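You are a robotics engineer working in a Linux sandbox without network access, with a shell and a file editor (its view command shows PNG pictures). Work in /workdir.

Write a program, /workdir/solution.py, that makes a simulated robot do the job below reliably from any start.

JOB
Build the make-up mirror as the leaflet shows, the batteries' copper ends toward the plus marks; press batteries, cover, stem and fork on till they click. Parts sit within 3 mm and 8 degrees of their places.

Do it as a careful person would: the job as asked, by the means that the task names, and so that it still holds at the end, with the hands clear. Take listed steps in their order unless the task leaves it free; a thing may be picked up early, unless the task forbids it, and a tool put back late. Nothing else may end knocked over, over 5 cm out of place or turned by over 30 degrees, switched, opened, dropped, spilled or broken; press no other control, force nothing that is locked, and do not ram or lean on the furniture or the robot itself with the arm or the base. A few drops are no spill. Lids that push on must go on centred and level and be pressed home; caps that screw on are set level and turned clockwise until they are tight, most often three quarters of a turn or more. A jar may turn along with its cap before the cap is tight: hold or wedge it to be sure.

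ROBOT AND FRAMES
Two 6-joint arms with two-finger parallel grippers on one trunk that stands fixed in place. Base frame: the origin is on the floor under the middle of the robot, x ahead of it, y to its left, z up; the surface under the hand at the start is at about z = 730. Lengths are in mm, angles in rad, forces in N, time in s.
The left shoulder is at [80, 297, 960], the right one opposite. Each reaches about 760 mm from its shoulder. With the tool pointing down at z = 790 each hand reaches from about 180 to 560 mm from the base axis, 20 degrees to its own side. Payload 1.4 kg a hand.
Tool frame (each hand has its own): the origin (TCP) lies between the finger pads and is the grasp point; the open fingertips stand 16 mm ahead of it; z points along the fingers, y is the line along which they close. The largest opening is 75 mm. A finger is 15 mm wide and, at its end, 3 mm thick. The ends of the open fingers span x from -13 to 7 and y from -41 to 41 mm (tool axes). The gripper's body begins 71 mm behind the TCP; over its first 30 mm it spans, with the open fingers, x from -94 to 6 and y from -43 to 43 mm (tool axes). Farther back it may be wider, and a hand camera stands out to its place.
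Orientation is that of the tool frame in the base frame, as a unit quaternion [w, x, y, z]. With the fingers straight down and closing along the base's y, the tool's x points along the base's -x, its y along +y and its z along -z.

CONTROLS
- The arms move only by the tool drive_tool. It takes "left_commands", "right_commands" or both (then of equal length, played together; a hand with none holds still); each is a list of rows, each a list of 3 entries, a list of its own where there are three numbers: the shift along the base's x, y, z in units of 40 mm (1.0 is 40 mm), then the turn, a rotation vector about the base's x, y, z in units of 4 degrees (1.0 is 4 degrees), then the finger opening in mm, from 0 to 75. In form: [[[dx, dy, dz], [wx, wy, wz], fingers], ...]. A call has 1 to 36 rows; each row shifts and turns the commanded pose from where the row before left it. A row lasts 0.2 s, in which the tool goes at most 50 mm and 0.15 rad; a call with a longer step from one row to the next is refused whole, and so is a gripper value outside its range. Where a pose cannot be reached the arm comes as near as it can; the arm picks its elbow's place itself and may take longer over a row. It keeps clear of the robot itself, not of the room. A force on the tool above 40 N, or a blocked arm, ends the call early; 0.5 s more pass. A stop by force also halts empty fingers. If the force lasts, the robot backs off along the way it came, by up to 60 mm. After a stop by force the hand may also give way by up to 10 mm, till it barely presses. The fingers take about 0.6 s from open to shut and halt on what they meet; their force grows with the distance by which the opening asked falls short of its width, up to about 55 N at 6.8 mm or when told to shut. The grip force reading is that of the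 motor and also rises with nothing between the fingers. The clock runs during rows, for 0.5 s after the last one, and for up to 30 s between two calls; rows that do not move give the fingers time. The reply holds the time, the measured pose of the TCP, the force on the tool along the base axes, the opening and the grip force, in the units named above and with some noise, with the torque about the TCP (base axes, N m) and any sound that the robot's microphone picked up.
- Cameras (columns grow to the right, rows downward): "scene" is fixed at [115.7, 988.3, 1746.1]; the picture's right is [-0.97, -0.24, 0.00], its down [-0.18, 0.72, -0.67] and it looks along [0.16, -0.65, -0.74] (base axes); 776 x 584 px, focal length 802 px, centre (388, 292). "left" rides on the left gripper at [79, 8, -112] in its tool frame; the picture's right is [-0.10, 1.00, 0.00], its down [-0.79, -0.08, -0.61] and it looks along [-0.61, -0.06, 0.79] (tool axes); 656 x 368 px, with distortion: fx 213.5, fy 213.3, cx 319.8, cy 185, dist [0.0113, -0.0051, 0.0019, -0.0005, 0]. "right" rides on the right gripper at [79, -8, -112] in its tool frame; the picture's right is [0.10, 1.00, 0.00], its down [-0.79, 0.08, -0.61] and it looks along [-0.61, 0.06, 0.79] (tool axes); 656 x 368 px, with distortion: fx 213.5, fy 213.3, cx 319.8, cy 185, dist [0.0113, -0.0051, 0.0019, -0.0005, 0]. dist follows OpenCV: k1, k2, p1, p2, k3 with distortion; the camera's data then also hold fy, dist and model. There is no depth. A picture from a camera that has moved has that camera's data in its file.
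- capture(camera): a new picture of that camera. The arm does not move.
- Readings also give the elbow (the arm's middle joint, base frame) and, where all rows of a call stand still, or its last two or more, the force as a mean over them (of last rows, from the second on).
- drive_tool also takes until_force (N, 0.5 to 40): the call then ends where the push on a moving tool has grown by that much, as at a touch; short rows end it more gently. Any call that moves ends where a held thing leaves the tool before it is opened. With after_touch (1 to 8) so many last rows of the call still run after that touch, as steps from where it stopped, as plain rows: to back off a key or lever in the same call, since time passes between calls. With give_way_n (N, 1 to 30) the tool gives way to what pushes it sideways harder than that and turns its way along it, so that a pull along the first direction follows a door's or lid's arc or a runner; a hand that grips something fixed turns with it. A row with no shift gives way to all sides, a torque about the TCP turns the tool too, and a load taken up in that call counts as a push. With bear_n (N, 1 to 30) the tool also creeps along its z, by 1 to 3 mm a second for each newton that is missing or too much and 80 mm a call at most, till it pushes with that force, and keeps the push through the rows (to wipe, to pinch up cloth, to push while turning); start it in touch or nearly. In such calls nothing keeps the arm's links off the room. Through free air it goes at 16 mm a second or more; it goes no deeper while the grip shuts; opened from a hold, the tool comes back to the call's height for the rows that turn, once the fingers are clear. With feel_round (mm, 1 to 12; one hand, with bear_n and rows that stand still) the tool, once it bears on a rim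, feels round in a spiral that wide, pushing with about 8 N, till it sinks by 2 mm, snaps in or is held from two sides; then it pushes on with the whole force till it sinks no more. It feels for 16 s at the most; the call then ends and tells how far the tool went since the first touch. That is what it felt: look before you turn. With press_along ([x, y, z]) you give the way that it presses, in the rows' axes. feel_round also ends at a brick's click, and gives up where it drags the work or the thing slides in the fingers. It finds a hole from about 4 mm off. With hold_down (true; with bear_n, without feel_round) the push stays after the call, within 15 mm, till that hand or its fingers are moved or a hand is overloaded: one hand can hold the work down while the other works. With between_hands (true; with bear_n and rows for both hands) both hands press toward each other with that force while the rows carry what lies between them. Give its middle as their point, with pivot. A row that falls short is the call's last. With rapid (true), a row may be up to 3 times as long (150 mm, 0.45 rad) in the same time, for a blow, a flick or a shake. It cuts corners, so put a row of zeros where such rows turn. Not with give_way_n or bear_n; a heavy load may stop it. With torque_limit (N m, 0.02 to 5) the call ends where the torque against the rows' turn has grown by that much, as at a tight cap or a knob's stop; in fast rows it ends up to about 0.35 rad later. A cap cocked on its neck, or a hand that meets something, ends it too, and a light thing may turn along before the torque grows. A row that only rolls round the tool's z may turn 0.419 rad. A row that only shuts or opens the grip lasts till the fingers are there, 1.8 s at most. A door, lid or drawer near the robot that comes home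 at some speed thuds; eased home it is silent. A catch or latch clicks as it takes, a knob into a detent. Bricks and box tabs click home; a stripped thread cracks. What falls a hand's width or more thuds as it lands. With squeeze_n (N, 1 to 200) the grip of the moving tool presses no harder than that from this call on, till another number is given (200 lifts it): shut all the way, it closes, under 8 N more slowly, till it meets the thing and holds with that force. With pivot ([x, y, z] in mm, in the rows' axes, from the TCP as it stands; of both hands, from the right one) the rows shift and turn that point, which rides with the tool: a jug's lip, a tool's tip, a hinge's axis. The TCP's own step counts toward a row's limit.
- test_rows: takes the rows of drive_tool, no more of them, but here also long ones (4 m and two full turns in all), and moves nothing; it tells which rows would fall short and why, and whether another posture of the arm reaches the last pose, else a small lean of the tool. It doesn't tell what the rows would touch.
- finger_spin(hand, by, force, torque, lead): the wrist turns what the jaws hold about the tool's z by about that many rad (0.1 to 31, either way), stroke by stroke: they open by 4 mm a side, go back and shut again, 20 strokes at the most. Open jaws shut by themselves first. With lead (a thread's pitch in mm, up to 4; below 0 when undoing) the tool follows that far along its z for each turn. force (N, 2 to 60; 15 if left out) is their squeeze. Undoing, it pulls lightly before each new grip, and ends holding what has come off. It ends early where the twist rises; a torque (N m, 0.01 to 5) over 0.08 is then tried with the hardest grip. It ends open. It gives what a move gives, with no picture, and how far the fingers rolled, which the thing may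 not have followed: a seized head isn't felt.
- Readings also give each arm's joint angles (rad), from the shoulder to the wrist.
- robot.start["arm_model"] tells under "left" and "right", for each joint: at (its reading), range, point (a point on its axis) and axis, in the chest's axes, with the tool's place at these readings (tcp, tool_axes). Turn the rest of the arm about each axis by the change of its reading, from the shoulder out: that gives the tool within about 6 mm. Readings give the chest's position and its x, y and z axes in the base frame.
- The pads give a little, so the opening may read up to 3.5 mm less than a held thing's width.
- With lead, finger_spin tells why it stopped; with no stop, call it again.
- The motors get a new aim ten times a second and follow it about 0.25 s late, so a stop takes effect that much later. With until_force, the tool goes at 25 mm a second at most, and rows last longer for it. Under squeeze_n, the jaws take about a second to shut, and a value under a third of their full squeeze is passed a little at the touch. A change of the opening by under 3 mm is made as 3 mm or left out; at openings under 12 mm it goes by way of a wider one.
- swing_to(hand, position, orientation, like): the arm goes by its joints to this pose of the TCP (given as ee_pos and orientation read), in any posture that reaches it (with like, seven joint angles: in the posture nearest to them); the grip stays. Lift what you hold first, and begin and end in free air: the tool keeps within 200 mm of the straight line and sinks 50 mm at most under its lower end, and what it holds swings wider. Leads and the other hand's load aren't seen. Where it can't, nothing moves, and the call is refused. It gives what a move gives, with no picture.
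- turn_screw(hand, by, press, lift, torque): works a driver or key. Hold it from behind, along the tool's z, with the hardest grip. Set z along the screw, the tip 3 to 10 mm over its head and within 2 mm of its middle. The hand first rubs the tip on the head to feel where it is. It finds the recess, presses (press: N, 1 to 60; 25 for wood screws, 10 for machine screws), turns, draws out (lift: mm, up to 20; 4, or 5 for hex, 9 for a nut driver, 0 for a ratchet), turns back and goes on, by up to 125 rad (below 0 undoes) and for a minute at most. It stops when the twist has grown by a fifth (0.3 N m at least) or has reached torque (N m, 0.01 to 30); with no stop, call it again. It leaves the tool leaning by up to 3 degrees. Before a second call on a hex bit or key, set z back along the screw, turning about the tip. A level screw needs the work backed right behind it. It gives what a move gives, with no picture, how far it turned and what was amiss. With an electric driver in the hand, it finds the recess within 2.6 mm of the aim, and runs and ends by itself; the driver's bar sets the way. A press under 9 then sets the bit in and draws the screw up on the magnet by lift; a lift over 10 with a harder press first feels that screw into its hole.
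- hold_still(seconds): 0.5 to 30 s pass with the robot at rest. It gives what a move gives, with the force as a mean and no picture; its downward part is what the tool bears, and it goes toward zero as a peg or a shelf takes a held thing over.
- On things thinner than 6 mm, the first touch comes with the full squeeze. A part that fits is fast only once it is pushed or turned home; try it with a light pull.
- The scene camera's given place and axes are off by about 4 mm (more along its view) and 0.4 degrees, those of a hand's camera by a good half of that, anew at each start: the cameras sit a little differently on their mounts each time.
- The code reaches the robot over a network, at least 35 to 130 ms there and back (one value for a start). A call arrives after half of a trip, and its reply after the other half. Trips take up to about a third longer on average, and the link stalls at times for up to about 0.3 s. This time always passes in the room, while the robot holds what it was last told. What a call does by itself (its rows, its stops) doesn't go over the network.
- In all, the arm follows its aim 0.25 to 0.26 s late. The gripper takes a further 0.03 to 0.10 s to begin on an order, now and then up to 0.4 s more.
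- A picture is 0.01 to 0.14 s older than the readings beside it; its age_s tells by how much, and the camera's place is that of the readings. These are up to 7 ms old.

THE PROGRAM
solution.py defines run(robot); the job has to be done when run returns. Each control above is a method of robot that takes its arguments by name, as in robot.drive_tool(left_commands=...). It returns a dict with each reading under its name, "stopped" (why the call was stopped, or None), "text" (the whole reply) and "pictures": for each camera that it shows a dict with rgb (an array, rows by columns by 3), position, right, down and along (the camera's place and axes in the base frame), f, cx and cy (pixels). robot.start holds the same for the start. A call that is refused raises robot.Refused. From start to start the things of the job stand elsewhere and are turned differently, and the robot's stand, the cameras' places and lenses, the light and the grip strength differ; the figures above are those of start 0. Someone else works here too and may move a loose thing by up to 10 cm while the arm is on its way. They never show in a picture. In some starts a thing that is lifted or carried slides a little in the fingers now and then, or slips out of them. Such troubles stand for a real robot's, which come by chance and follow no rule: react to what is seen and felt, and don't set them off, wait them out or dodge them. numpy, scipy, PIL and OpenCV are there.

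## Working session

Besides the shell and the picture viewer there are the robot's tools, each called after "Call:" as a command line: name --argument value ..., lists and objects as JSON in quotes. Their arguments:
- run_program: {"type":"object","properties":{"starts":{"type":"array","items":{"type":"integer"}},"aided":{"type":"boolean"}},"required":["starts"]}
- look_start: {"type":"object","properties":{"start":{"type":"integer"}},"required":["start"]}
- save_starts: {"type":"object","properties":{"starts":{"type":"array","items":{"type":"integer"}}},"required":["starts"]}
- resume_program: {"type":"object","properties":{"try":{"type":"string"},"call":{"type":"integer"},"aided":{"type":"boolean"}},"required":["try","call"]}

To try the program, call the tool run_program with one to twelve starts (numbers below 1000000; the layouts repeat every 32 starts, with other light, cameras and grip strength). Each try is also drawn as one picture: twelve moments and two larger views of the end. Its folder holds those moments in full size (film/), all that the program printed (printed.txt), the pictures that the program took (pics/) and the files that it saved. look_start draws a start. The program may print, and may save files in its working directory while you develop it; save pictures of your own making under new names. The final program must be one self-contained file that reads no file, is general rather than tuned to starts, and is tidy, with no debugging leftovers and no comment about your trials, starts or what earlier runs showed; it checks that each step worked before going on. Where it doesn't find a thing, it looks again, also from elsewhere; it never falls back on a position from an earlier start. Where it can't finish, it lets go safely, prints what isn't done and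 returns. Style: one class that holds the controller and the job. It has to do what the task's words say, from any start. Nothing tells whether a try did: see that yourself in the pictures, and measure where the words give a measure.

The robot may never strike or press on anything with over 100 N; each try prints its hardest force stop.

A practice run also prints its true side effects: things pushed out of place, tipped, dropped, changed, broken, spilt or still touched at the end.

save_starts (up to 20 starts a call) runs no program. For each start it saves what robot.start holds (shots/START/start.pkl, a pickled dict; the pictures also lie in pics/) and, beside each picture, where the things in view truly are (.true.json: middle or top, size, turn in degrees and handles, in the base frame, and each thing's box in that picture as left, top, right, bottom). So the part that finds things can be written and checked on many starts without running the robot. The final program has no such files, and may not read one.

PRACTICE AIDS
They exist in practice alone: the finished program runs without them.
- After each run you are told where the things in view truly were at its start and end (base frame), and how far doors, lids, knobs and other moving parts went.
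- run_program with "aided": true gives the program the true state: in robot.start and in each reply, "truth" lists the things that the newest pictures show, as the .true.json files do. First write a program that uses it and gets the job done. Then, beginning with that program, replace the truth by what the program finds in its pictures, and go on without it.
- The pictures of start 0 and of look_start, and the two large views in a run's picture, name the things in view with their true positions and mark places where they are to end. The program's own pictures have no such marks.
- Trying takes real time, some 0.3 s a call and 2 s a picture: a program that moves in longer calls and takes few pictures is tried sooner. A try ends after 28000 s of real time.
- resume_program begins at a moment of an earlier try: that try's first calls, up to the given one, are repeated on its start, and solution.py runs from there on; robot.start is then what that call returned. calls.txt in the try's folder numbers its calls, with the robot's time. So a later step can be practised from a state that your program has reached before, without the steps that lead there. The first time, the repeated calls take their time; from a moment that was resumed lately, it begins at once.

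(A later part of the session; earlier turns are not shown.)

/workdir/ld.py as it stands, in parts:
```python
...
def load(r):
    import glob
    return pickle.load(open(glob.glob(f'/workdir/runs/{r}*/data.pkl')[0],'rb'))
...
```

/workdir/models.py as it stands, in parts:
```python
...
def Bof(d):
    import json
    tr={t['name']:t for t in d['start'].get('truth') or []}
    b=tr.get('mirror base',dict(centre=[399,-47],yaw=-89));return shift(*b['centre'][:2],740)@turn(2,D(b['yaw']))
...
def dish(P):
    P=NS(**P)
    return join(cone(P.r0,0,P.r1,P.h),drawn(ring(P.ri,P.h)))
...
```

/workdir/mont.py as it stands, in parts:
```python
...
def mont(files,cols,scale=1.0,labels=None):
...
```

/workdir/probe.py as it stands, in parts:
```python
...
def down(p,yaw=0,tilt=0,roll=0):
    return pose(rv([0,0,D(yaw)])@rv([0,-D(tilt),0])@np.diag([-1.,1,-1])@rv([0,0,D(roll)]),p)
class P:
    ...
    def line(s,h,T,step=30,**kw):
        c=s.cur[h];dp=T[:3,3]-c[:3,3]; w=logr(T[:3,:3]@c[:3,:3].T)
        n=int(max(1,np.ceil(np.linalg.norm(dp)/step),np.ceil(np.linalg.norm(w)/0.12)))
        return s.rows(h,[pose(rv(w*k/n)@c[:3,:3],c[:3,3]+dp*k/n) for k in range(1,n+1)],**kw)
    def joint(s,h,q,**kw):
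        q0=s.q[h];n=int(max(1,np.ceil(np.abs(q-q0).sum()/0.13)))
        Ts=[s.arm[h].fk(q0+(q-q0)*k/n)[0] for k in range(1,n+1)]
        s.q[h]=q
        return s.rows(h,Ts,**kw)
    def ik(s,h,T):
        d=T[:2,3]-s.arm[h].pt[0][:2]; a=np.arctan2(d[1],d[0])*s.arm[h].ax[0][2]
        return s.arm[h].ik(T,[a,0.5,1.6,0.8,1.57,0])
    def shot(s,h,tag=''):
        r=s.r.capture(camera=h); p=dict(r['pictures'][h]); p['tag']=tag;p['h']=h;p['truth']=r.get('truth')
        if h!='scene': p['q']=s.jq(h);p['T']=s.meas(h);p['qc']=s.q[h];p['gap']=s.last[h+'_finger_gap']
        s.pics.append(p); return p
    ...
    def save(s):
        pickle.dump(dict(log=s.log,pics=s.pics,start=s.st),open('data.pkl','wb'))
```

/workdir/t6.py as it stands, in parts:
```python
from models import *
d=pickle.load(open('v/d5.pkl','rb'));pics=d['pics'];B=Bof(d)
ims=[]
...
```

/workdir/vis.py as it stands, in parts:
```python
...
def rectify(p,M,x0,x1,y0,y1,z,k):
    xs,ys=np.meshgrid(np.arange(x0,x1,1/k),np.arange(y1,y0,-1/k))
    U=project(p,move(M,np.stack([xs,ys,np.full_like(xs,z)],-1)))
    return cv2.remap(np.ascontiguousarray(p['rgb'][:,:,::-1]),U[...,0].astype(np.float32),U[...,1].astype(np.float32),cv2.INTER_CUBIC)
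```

Call:
run_program --starts '[23]' --aided true

```text
start 23: the program ran to its end; ended at 31 s after 27 calls; force stops 0; side effects: none; picture: runs/009_start23/film.png
truly, at the start (base frame, mm): earring dish middle [387.0, -309.0, 752.0], turned -135.0 degrees; round mirror middle [469.0, -270.0, 799.0], turned -89.0 degrees; battery middle [370.0, 105.0, 747.0], turned -67.0 degrees; battery middle [532.0, 234.0, 744.0], turned -162.0 degrees; battery cover middle [264.0, 20.0, 752.0], turned 6.0 degrees; mirror stem middle [382.0, -233.0, 754.0], turned 99.0 degrees; mirror fork middle [408.0, 261.0, 749.0], turned 74.0 degrees; mirror base middle [399.0, -47.0, 758.0], turned -89.0 degrees; blue work board middle [379.0, -47.0, 766.0], turned -89.0 degrees
truly, at the end (base frame, mm): earring dish middle [387.0, -309.0, 752.0], turned -135.0 degrees; round mirror middle [469.0, -270.0, 799.0], turned -89.0 degrees; battery middle [370.0, 105.0, 747.0], turned -67.0 degrees; battery middle [533.0, 230.0, 744.0], turned -162.0 degrees; battery cover middle [264.0, 20.0, 752.0], turned 6.0 degrees; mirror stem middle [382.0, -233.0, 754.0], turned 99.0 degrees; mirror fork middle [408.0, 261.0, 749.0], turned 74.0 degrees; mirror base middle [399.0, -47.0, 758.0], turned -89.0 degrees; blue work board middle [379.0, -47.0, 766.0], turned -89.0 degrees; make-up mirror leaflet middle [745.0, 23.0, 863.0], turned -85.0 degrees
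left_orientation: [0.006, 0.363, 0.932, -0.008]
left_contact_force: [-2.9, 2.5, 0.0]
left_mean force: [-2.75, 2.15, -0.61]
left_moment: [-0.07, 0.01, 0.0]
left_finger_gap: 0.0
left_finger_force: 43.2
left_joint angles: [0.785, 0.766, 0.0, 1.11, 1.248, 1.562, 0.044]
left_elbow: [204.1, 157.0, 1150.0]
right_ee_pos: [297.5, -149.7, 984.0]
right_orientation
time_s: 10.2
left_ee_pos: [361.7, 3.8, 893.5]
left_orientation: [0.007, 0.362, 0.932, -0.007]
left_contact_force: [-2.5, 2.0, -1.0]
left_mean force: [-2.85, 2.1, -0.69]
left_moment: [-0.01, 0.0, 0.02]
left_finger_gap: 0.0
left_finger_force: 43.3
left_joint angles: [0.77, 0.806, 0.0, 1.038, 1.279, 1.562, 0.03]
left_elbow: [211.0, 153.9, 1142.8]
right_ee_pos: [297.5, -149.7, 984.0]
right_orientation
time_s: 11.6
left_ee_pos: [371.2, 3.7, 894.1]
left_orientation: [0.007, 0.362, 0.932, -0.007]
left_contact_force: [-3.3, 1.9, -0.2]
left_mean force: [-3.08, 2.87, -0.6]
left_moment: [-0.03, -0.02, -0.01]
left_finger_gap: 0.0
left_finger_force: 42.8
left_joint angles: [0.756, 0.843, 0.0, 0.969, 1.311, 1.562, 0.014]
left_elbow: [217.8, 151.2, 1136.1]
right_ee_pos: [297.5, -149.7, 984.0]
right_orient
time_s: 13.1
left_ee_pos: [381.6, 4.3, 893.9]
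left_orientation: [0.006, 0.362, 0.932, -0.007]
left_contact_force: [-3.0, 3.2, -0.2]
left_mean force: [-3.41, 2.67, -0.68]
left_moment: [-0.04, -0.02, 0.03]
left_finger_gap: 0.0
left_finger_force: 43.0
left_joint angles: [0.74, 0.887, 0.0, 0.894, 1.344, 1.562, 0.0]
left_elbow: [225.9, 148.8, 1127.0]
right_ee_pos: [297.5, -149.7, 984.0]
right_orientati
ik 0.004476805426093268
ik 0.0009703683539064304
[448.7, -266.1, 862.3] [-2.3, -0.3, -0.5]
[{'name': 'round mirror', 'centre': [469.0, -270.0, 799.0], 'size': [142.0, 14.0, 112.0], 'yaw': -89.0, 'tilt': 0, 'foot_top_z': [743.0, 855.0]}]
[459.1, -265.4, 865.2] [-2.0, 1.2, 0.3]
[{'name': 'round mirror', 'centre': [469.0, -270.0, 799.0], 'size': [142.0, 14.0, 112.0], 'yaw': -89.0, 'tilt': 6, 'foot_top_z': [743.0, 856.0]}]
[461.8, -265.4, 865.7] [-4.6, 1.0, 1.0]
[{'name': 'round mirror', 'centre': [469.0, -270.0, 799.0], 'size': [142.0, 14.0, 112.0], 'yaw': -89.0, 'tilt': 7, 'foot_top_z': [743.0, 856.0]}]
[462.7, -265.7, 866.0] [-6.2, 0.6, 0.2]
[{'name': 'round mirror', 'centre': [469.0, -270.0, 799.0], 'size': [142.0, 14.0, 112.0], 'yaw': -89.0, 'tilt': 7, 'foot_top_z': [743.0, 856.0]}]
[{'name': 'round mirror', 'centre': [469.0, -270.0, 799.0], 'size': [142.0, 14.0, 112.0], 'yaw': -89.0, 'tilt': 7, 'foot_top_z': [743.0, 856.0]}]
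```

```bash
cd /workdir; head -c 1500 runs/009_start23/calls.txt; head -12 runs/009_start23/printed.txt; cat > solution.py <<'E'
import sys; sys.path.insert(0,'/workdir')
from probe import *
def run(robot):
    p=P(robot)
    def go(h,T,**k):
        q,e=p.ik(h,T); print('ik',e); r=p.joint(h,q,**k); print(r['text'][-300:])
    go('right',down([300,-350,960],0))
    go('left',down([320,-20,880],-45),g=0)
    r=p.line('left',down([320,-20,768],-45),step=20);print(r['left_ee_pos'])
    p.shot('left');p.shot('scene')
    for x in (335,345,355,365,380,400):
        r=p.line('left',down([x,-20,768],-45),step=5);print(r['left_ee_pos'],r['left_mean force'],r['left_orientation'],r['left_joint angles'],np.round(p.q['left'],3))
    p.shot('left');p.shot('scene')
    p.line('left',down([320,-20,768],-45),step=20)
    for z in (760,755,750,745,740,730,720,710):
        r=p.line('left',down([320,-20,z],-45),step=5);print(z,r['left_ee_pos'],r['left_mean force'],r['left_orientation'],r['left_joint angles'],np.round(p.q['left'],3))
    p.line('left',down([320,-20,880],-45),step=20)
    go('left',down([300,300,960],0))
    p.save()
E
```

```text
1 6.0 s drive_tool
2 6.9 s drive_tool
3 7.0 s capture
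4 7.1 s capture
5 8.8 s drive_tool
6 10.2 s drive_tool
7 11.6 s drive_tool
8 13.1 s drive_tool
9 13.2 s capture
10 13.3 s capture
11 14.8 s drive_tool
12 16.6 s drive_tool
13 20.2 s drive_tool
14 22.1 s drive_tool
15 22.2 s capture
16 22.3 s capture
17 24.2 s drive_tool
18 24.3 s capture
19 25.7 s drive_tool
20 25.9 s capture
21 27.3 s drive_tool
22 27.4 s capture
23 28.9 s drive_tool
24 29.0 s capture
25 31.0 s drive_tool
26 31.1 s capture
27 31.3 s capture
ik 0.0013119759392135146
time_s: 8.8
left_ee_pos: [351.1, 4.2, 892.9]
left_orientation: [0.006, 0.363, 0.932, -0.008]
left_contact_force: [-2.9, 2.5, 0.0]
left_mean force: [-2.75, 2.15, -0.61]
left_moment: [-0.07, 0.01, 0.0]
left_finger_gap: 0.0
left_finger_force: 43.2
left_joint angles: [0.785, 0.766, 0.0, 1.11, 1.248, 1.562, 0.044]
left_elbow: [204.1, 157.0, 1150.0]
right_ee_pos: [297.5, -149.7, 984.0]
```

Call:
run_program --starts '[23]' --aided true

```text
start 23: the program ran to its end; ended at 43 s after 24 calls; force stops 0; side effects: none; picture: runs/010_start23/film.png
truly, at the start (base frame, mm): earring dish middle [387.0, -309.0, 752.0], turned -135.0 degrees; round mirror middle [469.0, -270.0, 799.0], turned -89.0 degrees; battery middle [370.0, 105.0, 747.0], turned -67.0 degrees; battery middle [532.0, 234.0, 744.0], turned -162.0 degrees; battery cover middle [264.0, 20.0, 752.0], turned 6.0 degrees; mirror stem middle [382.0, -233.0, 754.0], turned 99.0 degrees; mirror fork middle [408.0, 261.0, 749.0], turned 74.0 degrees; mirror base middle [399.0, -47.0, 758.0], turned -89.0 degrees; blue work board middle [379.0, -47.0, 766.0], turned -89.0 degrees
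truly, at the end (base frame, mm): earring dish middle [387.0, -309.0, 752.0], turned -135.0 degrees; round mirror middle [469.0, -270.0, 799.0], turned -89.0 degrees; battery middle [370.0, 105.0, 747.0], turned -67.0 degrees; battery middle [533.0, 230.0, 744.0], turned -162.0 degrees; battery cover middle [264.0, 20.0, 752.0], turned 6.0 degrees; mirror stem middle [382.0, -233.0, 754.0], turned 99.0 degrees; mirror fork middle [408.0, 261.0, 749.0], turned 74.0 degrees; blue work board middle [379.0, -47.0, 766.0], turned -89.0 degrees; mirror base middle [426.0, -49.0, 758.0], turned -95.0 degrees
 [0.86, 0.932, 0.0, 1.297, 0.892, 1.562, 0.075] [0.854 0.958 1.277 0.907 1.571 0.068]
[338.8, -24.4, 774.4] [-3.37, 1.91, 0.94] [0.003, 0.384, 0.923, -0.008] [0.85, 0.956, 0.0, 1.25, 0.923, 1.559, 0.061] [0.838 0.985 1.224 0.933 1.571 0.052]
[339.8, -24.6, 774.9] [-5.09, 1.82, 1.31] [-0.012, 0.386, 0.922, -0.011] [0.843, 0.986, 0.0, 1.194, 0.972, 1.541, 0.051] [0.822 1.014 1.168 0.96  1.571 0.037]
[341.0, -24.5, 775.3] [-6.63, 1.8, 1.2] [-0.027, 0.385, 0.922, -0.014] [0.834, 1.016, 0.0, 1.141, 1.019, 1.522, 0.042] [0.807 1.045 1.107 0.99  1.571 0.022]
[342.1, -24.8, 775.8] [-8.98, 1.66, 1.42] [-0.051, 0.386, 0.921, -0.02] [0.822, 1.068, 0.0, 1.047, 1.101, 1.492, 0.024] [ 0.785  1.097  1.005  1.04   1.571 -0.   ]
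[370.3, -21.2, 776.8] [-7.67, 2.85, 1.27] [-0.044, 0.384, 0.922, -0.016] [0.78, 1.148, 0.0, 0.881, 1.18, 1.51, -0.01] [ 0.758  1.18   0.84   1.122  1.571 -0.028]
760 [318.5, -13.9, 760.1] [2.18, -1.19, 2.46] [-0.012, 0.387, 0.922, 0.006] [0.874, 0.941, 0.0, 1.349, 0.878, 1.571, 0.079] [0.878 0.935 1.356 0.851 1.571 0.093]
755 [318.4, -13.9, 759.9] [2.05, -0.83, 4.29] [-0.012, 0.387, 0.922, 0.006] [0.874, 0.941, 0.0, 1.351, 0.878, 1.571, 0.079] [0.878 0.945 1.359 0.837 1.571 0.093]
750 [318.3, -14.1, 759.5] [1.61, -1.1, 6.1] [-0.012, 0.387, 0.922, 0.006] [0.874, 0.942, 0.0, 1.351, 0.878, 1.571, 0.079] [0.878 0.955 1.362 0.825 1.571 0.093]
745 [318.2, -14.2, 759.3] [1.48, -0.8, 7.97] [-0.012, 0.387, 0.922, 0.006] [0.874, 0.942, 0.0, 1.351, 0.876, 1.571, 0.08] [0.878 0.965 1.365 0.812 1.571 0.093]
740 [318.2, -14.2, 759.1] [1.11, -0.27, 9.38] [-0.012, 0.387, 0.922, 0.006] [0.874, 0.942, 0.0, 1.351, 0.876, 1.571, 0.08] [0.878 0.976 1.366 0.8   1.571 0.093]
730 [318.0, -14.2, 758.9] [-0.48, 1.33, 11.22] [-0.012, 0.387, 0.922, 0.006] [0.874, 0.944, 0.0, 1.351, 0.876, 1.571, 0.08] [0.878 0.997 1.369 0.775 1.571 0.093]
720 [317.9, -14.3, 758.5] [-0.94, 2.61, 13.41] [-0.013, 0.387, 0.922, 0.007] [0.874, 0.944, 0.0, 1.351, 0.874, 1.571, 0.08] [0.878 1.02  1.37  0.752 1.571 0.093]
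710 [317.5, -14.2, 758.1] [-1.85, 3.14, 18.58] [-0.013, 0.387, 0.922, 0.007] [0.876, 0.946, 0.0, 1.351, 0.874, 1.571, 0.08] [0.878 1.043 1.369 0.73  1.571 0.093]
ik 0.004476805426093268
: 74.9
right_finger_force: 0.0
right_joint angles: [-0.171, 0.086, 0.0, 1.826, 1.25, 1.569, -0.166]
right_elbow: [101.8, -307.2, 1222.9]
left joints allow a turn about the tool's z of: [2.094, -2.094]
chest position: [-0.0, -0.1, 960.0]
chest axes: [[1.0, 0.0, 0.0], [0.0, 1.0, 0.0], [0.0, 0.0, 1.0]]
```

```bash
cd /workdir
mkdir -p src; cat > src/a_geo.py <<'E'
"""Builds the make-up mirror with two arms, guided by the cameras on the hands.

Lengths are in mm and angles in rad. A pose is a 4 x 4 matrix; most helpers also take stacks of them.
"""
from types import SimpleNamespace as Record

import cv2
import numpy as np
from scipy.spatial.transform import Rotation

PI = np.pi
DEG = PI / 180
HANDS = ('left', 'right')
TABLE = 730.0
BOARD = 740.0


# ---------------------------------------------------------------- poses

def unit(v):
    return v / np.maximum(norm(v)[..., None], 1e-9)


def norm(v):
    return np.sqrt(np.sum(np.square(v), axis=-1))


def pose(R, p):
    R, p = np.asarray(R, float), np.asarray(p, float)
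    T = np.zeros(np.broadcast_shapes(R.shape[:-2], p.shape[:-1]) + (4, 4))
    T[..., :3, :3], T[..., :3, 3], T[..., 3, 3] = R, p, 1
    return T


def inverse(T):
    R = np.swapaxes(T[..., :3, :3], -1, -2)
    return pose(R, -(R @ T[..., :3, 3:])[..., 0])


def shift(x=0.0, y=0.0, z=0.0):
    return pose(np.eye(3), np.stack(np.broadcast_arrays(x, y, z), -1))


def turn(axis, angle):
    """A turn about the x (0), y (1) or z (2) axis."""
    T = shift(np.zeros(np.shape(angle)))
    i, j = (axis + 1) % 3, (axis + 2) % 3
    T[..., i, i] = T[..., j, j] = np.cos(angle)
    T[..., j, i] = np.sin(angle)
    T[..., i, j] = -np.sin(angle)
    return T


def twist(d):
    """The pose for [shift, rotation vector]."""
    d = np.asarray(d, float)
    R = Rotation.from_rotvec(d[..., 3:].reshape(-1, 3)).as_matrix()
    return pose(R.reshape(d.shape[:-1] + (3, 3)), d[..., :3])


def untwist(T):
    w = Rotation.from_matrix(T[..., :3, :3].reshape(-1, 3, 3)).as_rotvec()
    return np.concatenate([T[..., :3, 3], w.reshape(T.shape[:-2] + (3,))], -1)


def carry(T, points):
    """Points (n x 3) moved by a pose or by each of a stack of poses."""
    return points @ np.swapaxes(T[..., :3, :3], -1, -2) + T[..., None, :3, 3]


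def grid(*axes):
    """All combinations of the given values, one flat array for each axis."""
    return [a.ravel() for a in np.meshgrid(*axes, indexing='ij')]


def steps(first, last, step):
    return np.arange(first, last + step / 2, step)


# ---------------------------------------------------------------- arms
# Joints: swing, shoulder, elbow, wrist pitch, wrist yaw, wrist roll; the same for both arms.

SHOULDER = {'left': (60.0, 300.0, 960.0), 'right': (60.0, -300.0, 960.0)}
LOWEST = np.array([-2.4, -1.2, 0.5, -1.46, -1.36, -1.98])
HIGHEST = np.array([2.4, 1.95, 2.85, 1.46, 1.36, 1.98])
STIFFNESS = np.array([80e3, 80e3, 80e3, 10e3, 10e3, 10e3])
JOINT_AXES = (2, 1, 1, 1, 0, 2)
TOOL = shift(-44, 0, -166.3) @ turn(1, PI)


def joints_from_reading(hand, angles):
    a = np.array(angles, float)[[0, 1, 3, 4, 5, 6]]
    side = 1 if hand == 'left' else -1
    return np.array([-side * a[0], a[1], a[2], a[3], side * (a[4] - PI / 2), side * a[5]])


def links(hand, q):
    """The frames of the six links and of the tool."""
    offsets = (SHOULDER[hand], (20, 0, 0), (0, 0, 264), (245, 0, 60), (0, 0, -74), (0, 0, 0))
    zeros = (0, 0, PI / 2, PI / 2, 0, 0)
    frames, T = [], np.eye(4)
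    for k in range(6):
        T = T @ shift(*offsets[k]) @ turn(JOINT_AXES[k], q[..., k] - zeros[k])
        frames.append(T)
    return frames + [T @ TOOL]


def forward(hand, q):
    return links(hand, q)[-1]


def backward(hand, T):
    """The joint angles for a tool pose; a pose beyond reach gives an elbow angle out of range."""
    W = T @ inverse(TOOL)
    x, y, z = np.moveaxis(W[..., :3, 3] - SHOULDER[hand], -1, 0)
    swing = np.arctan2(y, x)
    Q = turn(2, -swing) @ W
    pitch = np.arctan2(Q[..., 0, 2], Q[..., 2, 2])
    out, up = np.hypot(x, y) - 20 + 74 * np.sin(pitch), z + 74 * np.cos(pitch)
    upper, fore, crook = 264, np.hypot(245, 60), np.arctan2(60, 245)
    bend = np.arccos(np.clip((out ** 2 + up ** 2 - upper ** 2 - fore ** 2) / (2 * upper * fore), -1, 1))
    lean = np.arctan2(out, up) - np.arctan2(fore * np.sin(bend), upper + fore * np.cos(bend))
    return np.stack([swing, lean, bend + crook, pitch - lean - bend - crook + PI,
                     -np.arcsin(np.clip(Q[..., 1, 2], -1, 1)), np.arctan2(Q[..., 1, 0], Q[..., 1, 1])], -1)


def leeway(q):
    """How far the nearest joint is from its limit; negative beyond it."""
    return np.minimum(q - LOWEST, HIGHEST - q).min(-1)


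def jacobian(hand, q, point):
    """How a point that rides with the tool shifts and turns with each joint (6 x 6)."""
    frames = links(hand, q)
    axes = np.array([frames[k][:3, JOINT_AXES[k]] for k in range(6)])
    return np.vstack([np.cross(axes, point - np.array([f[:3, 3] for f in frames[:6]])).T, axes.T])


def hand_balls(hand, gap):
    """Balls [x, y, z, radius] in the tool's frame that stand for the hand; those of the fingers have no radius."""
    z = np.r_[steps(-4, 16, 4), steps(-60, -10, 10)]
    slanted = np.interp(z, [-45, -42, -35, -20, 0, 16], [-94, -75, -55, -34, -14, -3])
    outline = np.vstack([np.c_[7 + 0 * z, z], np.c_[slanted, z], np.c_[(7 + slanted) / 2, z],
                         [[-27, -13], [-41, -25], [-55, -35], [-80, -43], [-94, -45]]])
    thick = np.interp(outline[:, 1], [-50, -40, -20, 0, 16], [26, 21, 12, 5, 2.5])
    balls = [np.c_[outline[:, 0], s * (gap / 2 + t), outline[:, 1], 0 * thick] for s in (-1, 1) for t in (0 * thick, thick)]
    x, y = grid(steps(-86, -2, 14), steps(-35, 35, 14))
    balls.append(np.c_[x, y, 0 * x - 74, 0 * x + 10])
    side = 8 if hand == 'left' else -8
    balls.append([[-44, 0, z, 31] for z in (-100, -125, -150, -175)] + [[-80, 0, -95, 18], [87, side, -121, 18]]
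                 + [[x, side * x / 87, -121, 9] for x in (-5, 10, 25, 40, 55, 70)])
    return np.vstack(balls)


ARM_BALLS = {1: np.array([[0, 0, z, 48] for z in (60, 130, 200, 264)], float),
             2: np.array([[35, 0, 55, 52]] + [[x, 0, 60, 42] for x in (90, 130, 170, 210, 245)], float),
             3: np.array([[0, 0, -35, 38], [0, 0, -74, 38], [45, 0, -74, 35], [70, 0, -74, 38]], float)}


def arm_balls(hand, q, on_tool):
    """Centres and radii of the balls of an arm in the postures q, with those that ride on its tool."""
    frames = links(hand, q)
    groups = [(frames[k], b) for k, b in ARM_BALLS.items()] + [(frames[-1], on_tool)]
    return np.concatenate([carry(T, b[:, :3]) for T, b in groups], -2), np.concatenate([b[:, 3] for _, b in groups])

E
python3 - <<'E'
import sys;sys.path.insert(0,'/workdir/src');sys.path.insert(0,'/workdir')
from a_geo import *
import pickle,glob
for f in ['runs/005_start23','runs/010_start23','runs/006_start26']:
    d=pickle.load(open('/workdir/'+f+'/data.pkl','rb'))
    E=[];Q=[]
    for l in d['log']:
        a=l['q'];q=joints_from_reading(l['h'],[a[0],a[1],0,*a[2:]])
        E.append(untwist(inverse(forward(l['h'],q))@l['T']));Q.append(backward(l['h'],l['T'])-q)
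    E=np.array(E);print(E.mean(0).round(4),E.std(0).round(4));print(np.mean(Q,0).round(4),np.std(Q,0).round(4))
print(len(hand_balls('left',30)))
d=pickle.load(open('/workdir/runs/010_start23/data.pkl','rb'))
A=[];B=[]
for l in d['log']:
    h=l['h'];q=backward(h,l['T']);qc=backward(h,l['cmd'])
    tau=jacobian(h,q,l['T'][:3,3]).T@np.r_[l['F'],np.array(l['M'])*1000]
    print((-tau/STIFFNESS/DEG).round(2),((qc-q)/DEG).round(2))
E
```

```text
[ 0.0177  0.0085 -0.0053  0.      0.0001  0.0001] [0.2526 0.2624 0.2585 0.0011 0.0011 0.0011]
[-0.      0.0001 -0.0001 -0.0001  0.      0.    ] [0.0007 0.0011 0.0016 0.0014 0.0009 0.001 ]
[-0.0095 -0.0282  0.0023  0.0002  0.0002  0.0001] [0.2852 0.2287 0.2168 0.0007 0.0015 0.0009]
[ 0.      0.0003 -0.0004  0.0003 -0.0002 -0.0001] [0.0006 0.001  0.0015 0.0018 0.0006 0.0008]
[-0.095  -0.22   -0.0578  0.0003 -0.0003  0.0003] [0.302  0.3172 0.3219 0.0009 0.0013 0.0011]
[-0.0004 -0.0003  0.0003 -0.0003 -0.0002  0.0001] [0.0007 0.0013 0.0023 0.002  0.0009 0.0009]
218
[ 0.01 -0.03  0.41  3.07  0.08  0.08] [-0.17 -1.3   0.8  -0.69 -0.15  0.51]
[ 0.02 -0.12 -0.65 -5.05 -0.08  0.38] [-0.1   1.42 -1.37 -0.25  0.62  0.64]
[ 0.21 -0.1  -0.29 -1.97  0.84 -0.15] [-0.01  1.27  0.25 -0.43  0.6   0.43]
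[ 0.35 -0.17 -0.71 -4.99  1.07 -0.35] [ 0.36  1.54 -1.26  1.    0.51 -0.34]
[ 0.76  0.06 -0.61 -5.3   2.41 -0.88] [ 0.7   1.59 -1.39  0.51  0.67 -0.52]
[ 0.97 -0.6  -1.13 -6.63  2.8  -0.78] [ 1.16  1.57 -1.53 -0.73  1.73 -0.72]
[ 0.95 -0.52 -1.42 -9.73  2.68 -0.36] [ 1.54  1.58 -1.82 -1.88  2.77 -1.16]
[  2.03  -0.63  -1.56 -10.88   6.19  -1.46] [ 2.14  1.57 -2.34 -3.61  4.5  -1.49]
[  1.28  -0.54  -1.53 -12.22   3.86  -0.87] [ 1.3   1.77 -2.39 -3.37  3.59 -0.95]
[-0.12  0.42  0.88  4.97 -0.4   0.22] [-0.29 -1.32  0.26 -0.64 -0.03  0.83]
[-0.09  1.2   1.06  2.96 -0.2   0.08] [-0.3  -0.31  0.3  -1.53  0.02  0.84]
[-0.28  1.43  1.06  1.92 -0.94  0.07] [-0.29  0.25  0.45 -2.23  0.02  0.83]
[ 0.07  1.97  1.16  0.27  0.37 -0.03] [-0.27  0.76  0.62 -2.93  0.02  0.81]
[-0.14  2.25  1.08 -1.71 -0.32  0.05] [-0.25  1.33  0.76 -3.62  0.02  0.79]
[-0.32  2.59  1.2  -2.29 -0.81  0.22] [-0.25  1.91  0.86 -4.3   0.02  0.79]
[-0.16  3.12  1.13 -5.18 -0.37  0.37] [-0.23  3.15  0.94 -5.63  0.02  0.77]
[-0.01  3.58  1.13 -7.45  0.45 -0.11] [-0.19  4.24  1.25 -7.18 -0.03  0.73]
[-0.14  4.49  1.37 -9.61 -0.1   0.47] [-0.16  5.6   1.05 -8.35 -0.03  0.7 ]
[ 0.06 -0.14 -0.02  0.62  0.13  0.19] [-0.47 -1.25 -0.99  0.6   0.07  0.65]
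[0.05 0.06 0.34 1.91 0.   0.07] [ 0.45 -1.26  0.81  0.33 -0.57 -0.33]
```

```bash
cd /workdir; python3 - <<'E'
from models import *
d=pickle.load(open('v/d5.pkl','rb'));pics=d['pics'];B=Bof(d)
ims=[]
for k in (0,13,14,20):
    p=pics[k];M=inv(p['C'])@B
    im=rectify(p,M,-340,340,-180,140,4,1.5)
    for x in range(-300,301,50):
        cv2.putText(im,str(x),(int((x+340)*1.5)-12,12),0,.4,(0,0,255),1);cv2.line(im,(int((x+340)*1.5),14),(int((x+340)*1.5),22),(0,0,255))
    for y in range(-150,101,50):
        cv2.putText(im,str(y),(10,int((140-y)*1.5)+4),0,.4,(0,0,255),1);cv2.line(im,(0,int((140-y)*1.5)),(8,int((140-y)*1.5)),(0,0,255))
    ims.append(im)
cv2.imwrite('v/a.png',mont(ims,2,0.9))
E
```

```text
(no output)
```

View /workdir/v/a.png

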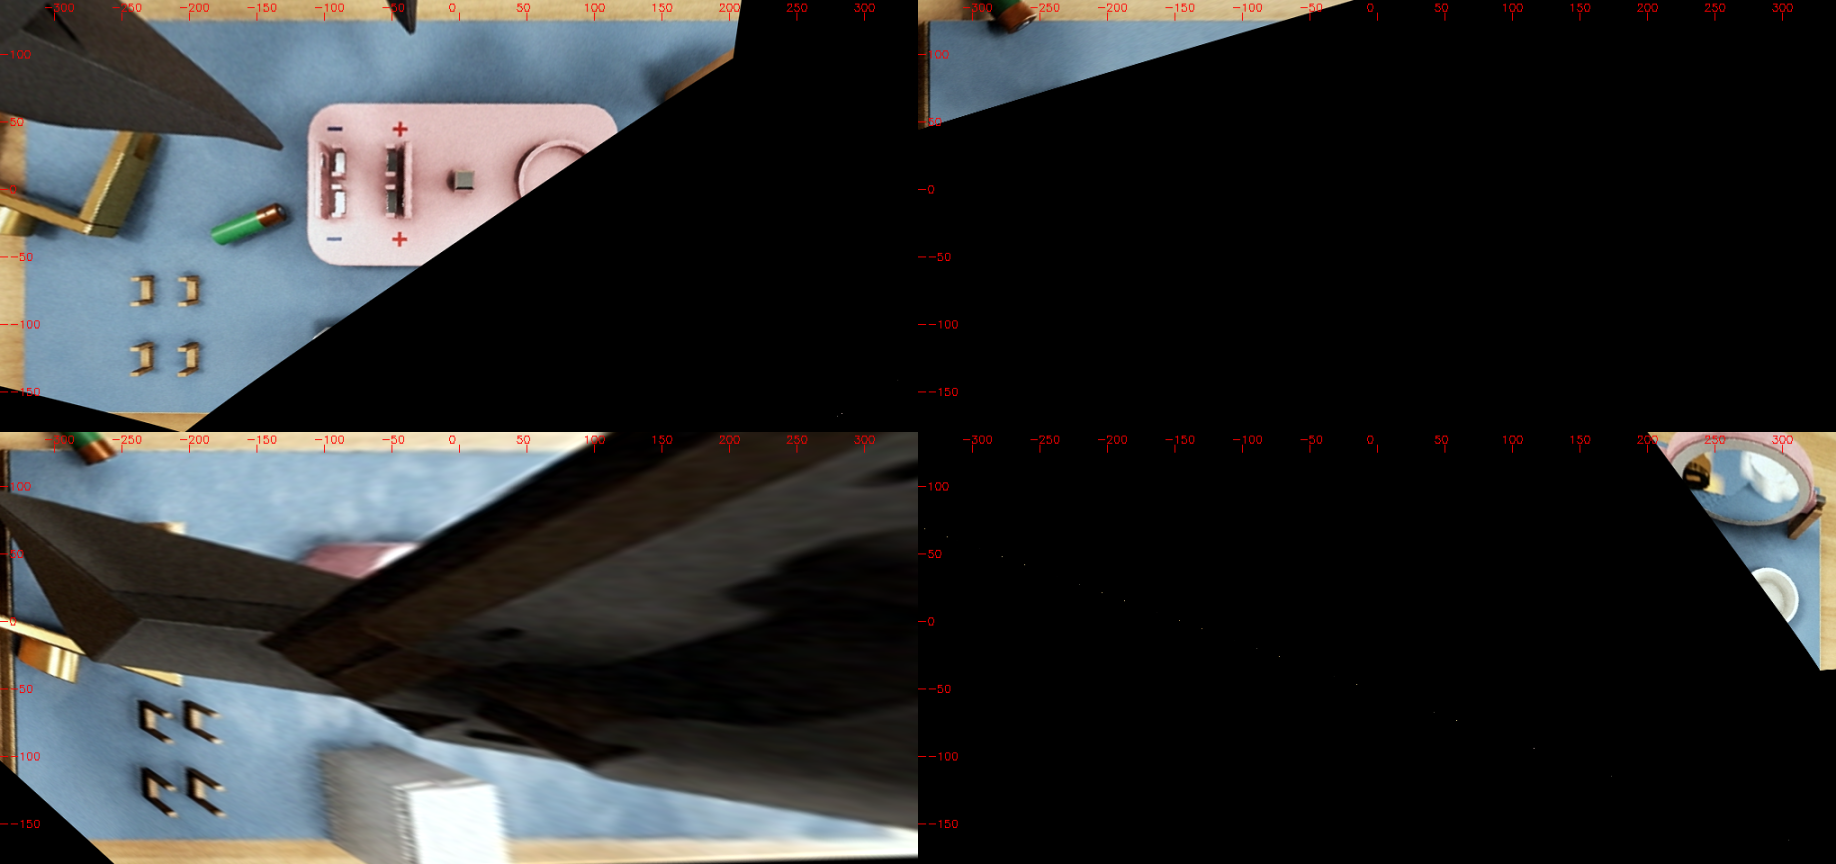

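```bash
cd /workdir; cat > src/b_shapes.py <<'E'

# ---------------------------------------------------------------- shapes
# A shape is a list of convex solids and a table of short bits of edge. The columns of the table are:
# place, direction, the normals of the two faces that meet there, material, length.

PLAIN, PINK, BLUE, WHITE, BRASS, GREEN, COPPER, STEEL, INK = range(9)


def edge_bits(starts, ends, first, second, material, step):
    rows = [np.zeros((0, 14))]
    for a, b, m, n in zip(starts, ends, first, second):
        length = norm(b - a)
        count = max(1, round(length / step))
        if length > 0.3:
            rows += [np.r_[a + (b - a) * u, (b - a) / length, m, n, material, length / count] for u in (np.arange(count) + 0.5) / count]
    return np.vstack(rows)


def loft(low, high, material=PLAIN, edges='lhs', step=2.5):
    """The convex solid between two rings of corners; edges names those that show: low, high, sides."""
    next_low, next_high = np.roll(low, -1, 0), np.roll(high, -1, 0)
    sides = unit(np.cross(next_high - low, high - next_low))
    bottom, top = (s * unit(np.cross(a - a[0], b - a[0]).sum(0)) + 0 * sides
                   for s, a, b in ((-1, low, next_low), (1, high, next_high)))
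    corners, normals = np.vstack([low, high]), np.vstack([sides, bottom[:1], top[:1]])
    kinds = {'l': (low, next_low, sides, bottom), 'h': (high, next_high, sides, top), 's': (low, high, np.roll(sides, 1, 0), sides)}
    bits = [np.zeros((0, 14))] + [edge_bits(*kinds[k], material, step) for k in edges]
    return Record(solids=[(np.c_[normals, (corners @ normals.T).max(0)], corners)], bits=np.vstack(bits))


def outline(corners, material=PLAIN, normal=(0, 0, 1), step=2.5):
    """A closed line that shows on a face."""
    normals = np.array(normal, float) + 0 * corners
    return Record(solids=[], bits=edge_bits(corners, np.roll(corners, -1, 0), normals, normals, material, step))


def circle(radius, z, count=32):
    a = (np.arange(count) + 0.5) * 2 * PI / count
    return np.c_[radius * np.cos(a), radius * np.sin(a), z + 0 * a]


def oblong(x, y, z):
    (x0, x1), (y0, y1) = (sorted(v) if np.ndim(v) else (-v, v) for v in (x, y))
    return np.array([[x0, y0, z], [x1, y0, z], [x1, y1, z], [x0, y1, z]], float)


def box(x, y, z, *look, **more):
    """Each of x, y and z is a range, or the half of one about zero."""
    z0, z1 = z if np.ndim(z) else (-z, z)
    return loft(oblong(x, y, z0), oblong(x, y, z1), *look, **more)


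def cone(r0, z0, r1, z1, *look, count=32, **more):
    return loft(circle(r0, z0, count), circle(r1, z1, count), *look, **more)


def placed(T, shape):
    R = T[:3, :3]
    bits = shape.bits.copy()
    bits[:, :12] = (bits[:, :12].reshape(-1, 3) @ R.T).reshape(-1, 12)
    bits[:, :3] += T[:3, 3]
    solids = [(np.c_[p[:, :3] @ R.T, p[:, 3] + p[:, :3] @ R.T @ T[:3, 3]], carry(T, c)) for p, c in shape.solids]
    return Record(solids=solids, bits=bits)


def joined(*shapes):
    solids = [s for shape in shapes for s in shape.solids]
    corners = np.vstack([c for _, c in solids])
    return Record(solids=solids, bits=np.vstack([s.bits for s in shapes]), planes=np.vstack([p for p, _ in solids]),
                  firsts=np.cumsum([0] + [len(p) for p, _ in solids[:-1]]), corners=corners, low=corners.min(0), high=corners.max(0))


def distance(shape, points):
    """A lower bound of the distance from the shape; negative inside it."""
    return np.maximum.reduceat(points @ shape.planes[:, :3].T - shape.planes[:, 3], shape.firsts, -1).min(-1)


def screened(shape, points, eye, grow):
    """Which of the points the shape, grown by so much, hides from the eye."""
    height = points @ shape.planes[:, :3].T - shape.planes[:, 3] - grow
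    rise = (eye - points) @ shape.planes[:, :3].T
    rise[np.abs(rise) < 1e-9] = 1e-9
    crossing = -height / rise
    enter = np.maximum.reduceat(np.where(rise < 0, crossing, 0), shape.firsts, -1)
    leave = np.minimum.reduceat(np.where(rise > 0, crossing, 1), shape.firsts, -1)
    return (np.maximum(enter, 0) < np.minimum(leave, 1)).any(-1)


def peg_shape(z):
    return [box(6, 6, (z, z + 13.5), STEEL, step=1.5), loft(oblong(6, 6, z + 13.5), oblong(4.5, 4.5, z + 15), STEEL, 'h', 1.5)]


def base_shape():
    """x runs from the batteries to the ring for the dish."""
    def rim(z):
        return np.vstack([circle(22, z)[8 * k:8 * k + 8] + (83 * sx, 33 * sy, 0) for k, (sx, sy) in enumerate([(1, 1), (-1, 1), (-1, -1), (1, -1)])])
    pieces = [loft(rim(0), rim(22), PINK), *peg_shape(22)]
    pieces += [placed(shift(64), outline(circle(r, 28))) for r in (24.5, 27.5)]
    cross = np.vstack([carry(turn(2, k * PI / 2), np.array([[5, -1.2, 22], [5, 1.2, 22], [1.2, 1.2, 22]])) for k in range(4)])
    for s in (-1, 1):
        pieces += [placed(shift(-42, 37 * s), outline(cross, INK, step=1.5)), placed(shift(-86, 37 * s), outline(oblong(5, 1.2, 22), INK, step=1.5)),
                   box((-64 + 26 * s, -64 + 30 * s), 24, (22, 36))]
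        for y in (-13, 13):
            cradle = [box(3, 7.4, (22, 26), PLAIN, 'h')] + [box(3, (7.4 * t, 10.4 * t), (22, 33.5), PLAIN, 'hs') for t in (-1, 1)]
            pieces += [placed(shift(-64 + 17 * s, y), piece) for piece in cradle]
    return joined(*pieces)


def fork_shape():
    pieces = [cone(13, 0, 13, 19, BRASS), box(72, 9, (19, 27), BRASS), outline(oblong(6.5, 6.5, 0), PLAIN, (0, 0, -1), 1.5)]
    for s in (-1, 1):
        pieces += [box((62 * s, 72 * s), 9, (27, 80), BRASS, 's')] + [box((62 * s, 72 * s), (4.5 * t, 9 * t), (80, 99), BRASS, 'hs') for t in (-1, 1)]
    return joined(*pieces)


def mirror_shape():
    disc = [cone(56, -7, 56, 7, PINK, count=64)] + [outline(circle(46, 7 * s, 64), PLAIN, (0, 0, s)) for s in (-1, 1)]
    pins = [b for s in (-1, 1) for b in (box((55 * s, 61 * s), 6.5, 6.5, PINK), box((61 * s, 71 * s), 4, 4, STEEL))]
    return joined(*[placed(turn(0, PI / 2), piece) for piece in disc], *pins)


def finger_shape(gap):
    """Both fingers and the body behind them, in the tool's frame."""
    levels = [oblong((x, 7), (0, t), z) for z, x, t in ((-62, -94, 26), (-42, -75, 22), (-20, -34, 12), (0, -14, 5), (16, -3, 2.5))]
    pieces = [loft(a, b, edges='') for a, b in zip(levels, levels[1:])]
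    return joined(*[placed(shift(0, gap / 2), p) for p in pieces], *[placed(np.diag([1, -1, 1, 1]) @ shift(0, gap / 2), p) for p in pieces],
                  box((-94, 6), 43, (-105, -62), edges=''))


SHAPES = {
    'board': joined(box(328, 148, (-10, 0), BLUE, 'h', 6)),
    'base': base_shape(),
    'battery': joined(*[placed(turn(1, PI / 2), piece) for piece in (cone(7, -25, 7, 10, GREEN, count=24), cone(7, 10, 7, 24, COPPER, 'hs', count=24))]),
    'cover': joined(box(33.5, 27.5, (0, 24), WHITE)),
    'dish': joined(cone(23.5, 0, 28.5, 24, WHITE), outline(circle(25.5, 24))),
    'stem': joined(cone(15, 0, 15, 18.3, BRASS), cone(15, 18.3, 9, 26, BRASS, 'hs'), cone(9, 26, 9, 78, BRASS, 's'), cone(9, 78, 13, 82, BRASS, 'ls'),
                   cone(13, 82, 13, 84, BRASS), *peg_shape(84), outline(oblong(6.5, 6.5, 0), PLAIN, (0, 0, -1), 1.5)),
    'fork': fork_shape(),
    'mirror': mirror_shape(),
    'rack': joined(*[box((62 * s, 72 * s), 9, (0, 62)) for s in (-1, 1)]),
    'leaflet': joined(loft(oblong(210, 96, 0), oblong(210, (44, 52), 265), WHITE)),
    'stand': joined(box((-110, 165), 470, (780, 846)), box((-70, 30), 50, (846, 1800))),
}

E
cat > src/d_motion.py <<'E'

class Failure(Exception):
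    """A step did not work out."""


class MirrorBuilder:
    """The controller and the job."""

    def __init__(self, robot):
        self.robot = robot
        self.reply = robot.start
        self.aim = {h: self.joints(h) for h in HANDS}
        self.commanded = {h: self.read_pose(h) for h in HANDS}
        self.opening = {h: 75.0 for h in HANDS}
        self.held = {h: None for h in HANDS}
        self.errors = {h: np.zeros(len(ERROR_SPREAD)) for h in HANDS}
        self.things = {'stand': Record(kind='stand', pose=np.eye(4))}
        self.random = np.random.default_rng(0)

    # ------------------------------------------------------------ readings

    def read_pose(self, hand):
        w, x, y, z = self.reply[hand + '_orientation']
        return pose(Rotation.from_quat([x, y, z, w]).as_matrix(), self.reply[hand + '_ee_pos'])

    def joints(self, hand):
        """The joint readings, refined by the reading of the tool's place, which has more digits."""
        q = joints_from_reading(hand, self.reply[hand + '_joint angles'])
        at = forward(hand, q)[:3, 3]
        J = jacobian(hand, q, at)[:3]
        return q + J.T @ np.linalg.solve(J @ J.T + 2e4 * np.eye(3), self.reply[hand + '_ee_pos'] - at)

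    def gap(self, hand):
        return self.reply[hand + '_finger_gap']

    # ------------------------------------------------------------ room

    def clearance(self, hand, q, on_tool=None, things=None, cap=40.0):
        """The least distance of the arm in each of the postures from the things, the table and the other arm."""
        centres, radii = arm_balls(hand, q, self.load(hand) if on_tool is None else on_tool)
        least = np.minimum((centres[..., 2] - radii).min(-1) - TABLE, cap)
        for thing in (self.things if things is None else things).values():
            shape = SHAPES[thing.kind]
            corners = carry(thing.pose, shape.corners)
            near = ((centres > corners.min(0) - cap - radii[:, None]) & (centres < corners.max(0) + cap + radii[:, None])).all(-1)
            i, j = np.nonzero(near)
            if len(i):
                np.minimum.at(least, i, distance(shape, carry(inverse(thing.pose), centres[i, j])) - radii[j])
        other = HANDS[hand == 'left']
        theirs, their_radii = arm_balls(other, self.aim[other], self.load(other)[::3])
        coarse = (radii > 12) | (np.arange(len(radii)) % 9 == 0)
        for centre, radius in zip(theirs, their_radii):
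            if radius > 12 or self.held[other] is None:
                least = np.minimum(least, (norm(centres[:, coarse] - centre) - radii[coarse]).min(-1) - radius - 15)
        return least

    def load(self, hand):
        return hand_balls(hand, self.opening[hand])

    # ------------------------------------------------------------ moves

    def drive(self, hand, path, opening=None, rest=1, **options):
        """Commands the postures of the path, one a row."""
        if opening is not None:
            self.opening[hand] = float(np.clip(opening, 0, 75))
        rows = []
        for q in list(path) + [path[-1] if len(path) else self.aim[hand]] * rest:
            T, last = forward(hand, q), self.commanded[hand]
            turned = Rotation.from_matrix(T[:3, :3] @ last[:3, :3].T).as_rotvec()
            rows.append([((T[:3, 3] - last[:3, 3]) / 40).tolist(), (turned / (4 * DEG)).tolist(), self.opening[hand]])
            self.aim[hand], self.commanded[hand] = q, T
        for k in range(0, len(rows), 36):
            self.reply = self.robot.drive_tool(**{hand + '_commands': rows[k:k + 36]}, **options)
            if self.reply['stopped']:
                print('STOP', self.reply['stopped'])
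                self.aim[hand], self.commanded[hand] = self.joints(hand), self.read_pose(hand)
                return False
        return True

    def between(self, hand, a, b, step=40.0):
        """Postures from a (left out) to b, such that the tool goes at most so far from one to the next."""
        T = forward(hand, a + np.linspace(0, 1, 13)[:, None] * (b - a))
        d = untwist(inverse(T[:-1]) @ T[1:])
        count = int(np.ceil(max(norm(d[:, :3]).max(), norm(d[:, 3:]).max() * 320, 0.01) * 12 / step))
        return a + np.linspace(0, 1, count + 1)[1:, None] * (b - a)
E
sed -i 's/np.zeros(len(ERROR_SPREAD))/np.zeros(6)/' src/d_motion.py
cat > build.sh <<'E'
#!/bin/sh
cd /workdir; cat src/[a-z]_*.py > main.py
E
chmod +x build.sh; ./build.sh
cat > solution.py <<'E'
import sys; sys.path.insert(0,'/workdir')
from main import *
import pickle
def run(robot):
    s=MirrorBuilder(robot); rng=np.random.default_rng(1)
    tr={t['name']:t for t in robot.start['truth']}
    b=tr['mirror base'];B=shift(*b['centre'][:2],740)@turn(2,b['yaw']*DEG)
    SHAPES['slab']=joined(box((150,1200),900,(700,860)),box((b['centre'][0]+210,1200),900,(700,1000)))
    s.things['slab']=Record(kind='slab',pose=np.eye(4))
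    pics=[];log=[]
    park={h:np.array([sg*0.5,0,1.7,1.2,0,0]) for h,sg in(('left',1),('right',-1))}
    def go(h,q,**k):
        path=s.between(h,s.aim[h],q);s.drive(h,path,**k)
        log.append(dict(h=h,qc=q,q=s.joints(h),dq=path[-1]-(path[-2] if len(path)>1 else 0)))
    for h in HANDS: go(h,park[h],opening=0)
    for h in HANDS:
        cam=inverse(s.read_pose(h))
        p=robot.capture(camera=h)['pictures'][h]
        mount=cam@pose(np.array([p['right'],p['down'],p['along']]).T,p['position'])
        Q=rng.uniform(LOWEST+.05,HIGHEST-.05,(300000,6));Q[:,0]=rng.uniform(-1.3,1.3,len(Q))
        C=forward(h,Q)@mount
        X=carry(inverse(C),carry(B,np.array([[105,55,22],[-105,55,22],[105,-55,22],[-105,-55,22.]])))
        u=X[...,:2]/X[...,2:]
        ok=(X[...,2]>100).all(1)&(norm(X).max(1)<430)&(np.abs(u[...,0])<1.35).all(1)&(u[...,1]>-.8).all(1)&(u[...,1]<.3).all(1)&(unit(C[:,:3,3]-B[:3,3])[:,2]>.6)
        Q=Q[ok];Q=Q[s.clearance(h,Q)>20];print(h,len(Q),Q.min(0).round(2),Q.max(0).round(2))
        n=0
        for q in Q:
            if s.clearance(h,s.between(h,s.aim[h],q,20)).min()<15: continue
            q0=s.aim[h];go(h,q,rest=2)
            if np.abs(s.joints(h)-q).max()>4*DEG: print('off',(s.joints(h)-q)/DEG)
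            p=dict(robot.capture(camera=h)['pictures'][h]);p.update(h=h,q=s.joints(h),qc=q,q0=q0,T=s.read_pose(h),gap=0);pics.append(p)
            n+=1
            if n==30:break
        go(h,np.r_[s.aim[h][0],0,1.5,1.0,0,0]);go(h,park[h])
    pickle.dump(dict(pics=pics,log=log,start=robot.start),open('data.pkl','wb'))
E
python3 -c "
import time;t=time.time()
from main import *
print(time.time()-t,{k:(len(v.bits),len(v.planes)) for k,v in SHAPES.items()})
for q in ([.5,0,1.7,1.2,0,0],[0,0,1.5,1.0,0,0]): print(forward('left',np.array(q)).round(2))"
```

```text
0.872168779373169 {'board': (316, 6), 'base': (1624, 130), 'battery': (552, 52), 'cover': (236, 6), 'dish': (512, 34), 'stem': (1472, 182), 'fork': (972, 76), 'mirror': (1072, 90), 'rack': (288, 12), 'leaflet': (1286, 6), 'stand': (3896, 12)}
[[-8.50000e-01 -4.80000e-01  2.10000e-01  3.10510e+02]
 [-4.70000e-01  8.80000e-01  1.10000e-01  4.36860e+02]
 [-2.40000e-01  0.00000e+00 -9.70000e-01  1.00808e+03]
 [ 0.00000e+00  0.00000e+00  0.00000e+00  1.00000e+00]]
[[-8.00000e-01  0.00000e+00  6.00000e-01  4.28700e+02]
 [ 0.00000e+00  1.00000e+00  0.00000e+00  3.00000e+02]
 [-6.00000e-01  0.00000e+00 -8.00000e-01  1.08233e+03]
 [ 0.00000e+00  0.00000e+00  0.00000e+00  1.00000e+00]]
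```

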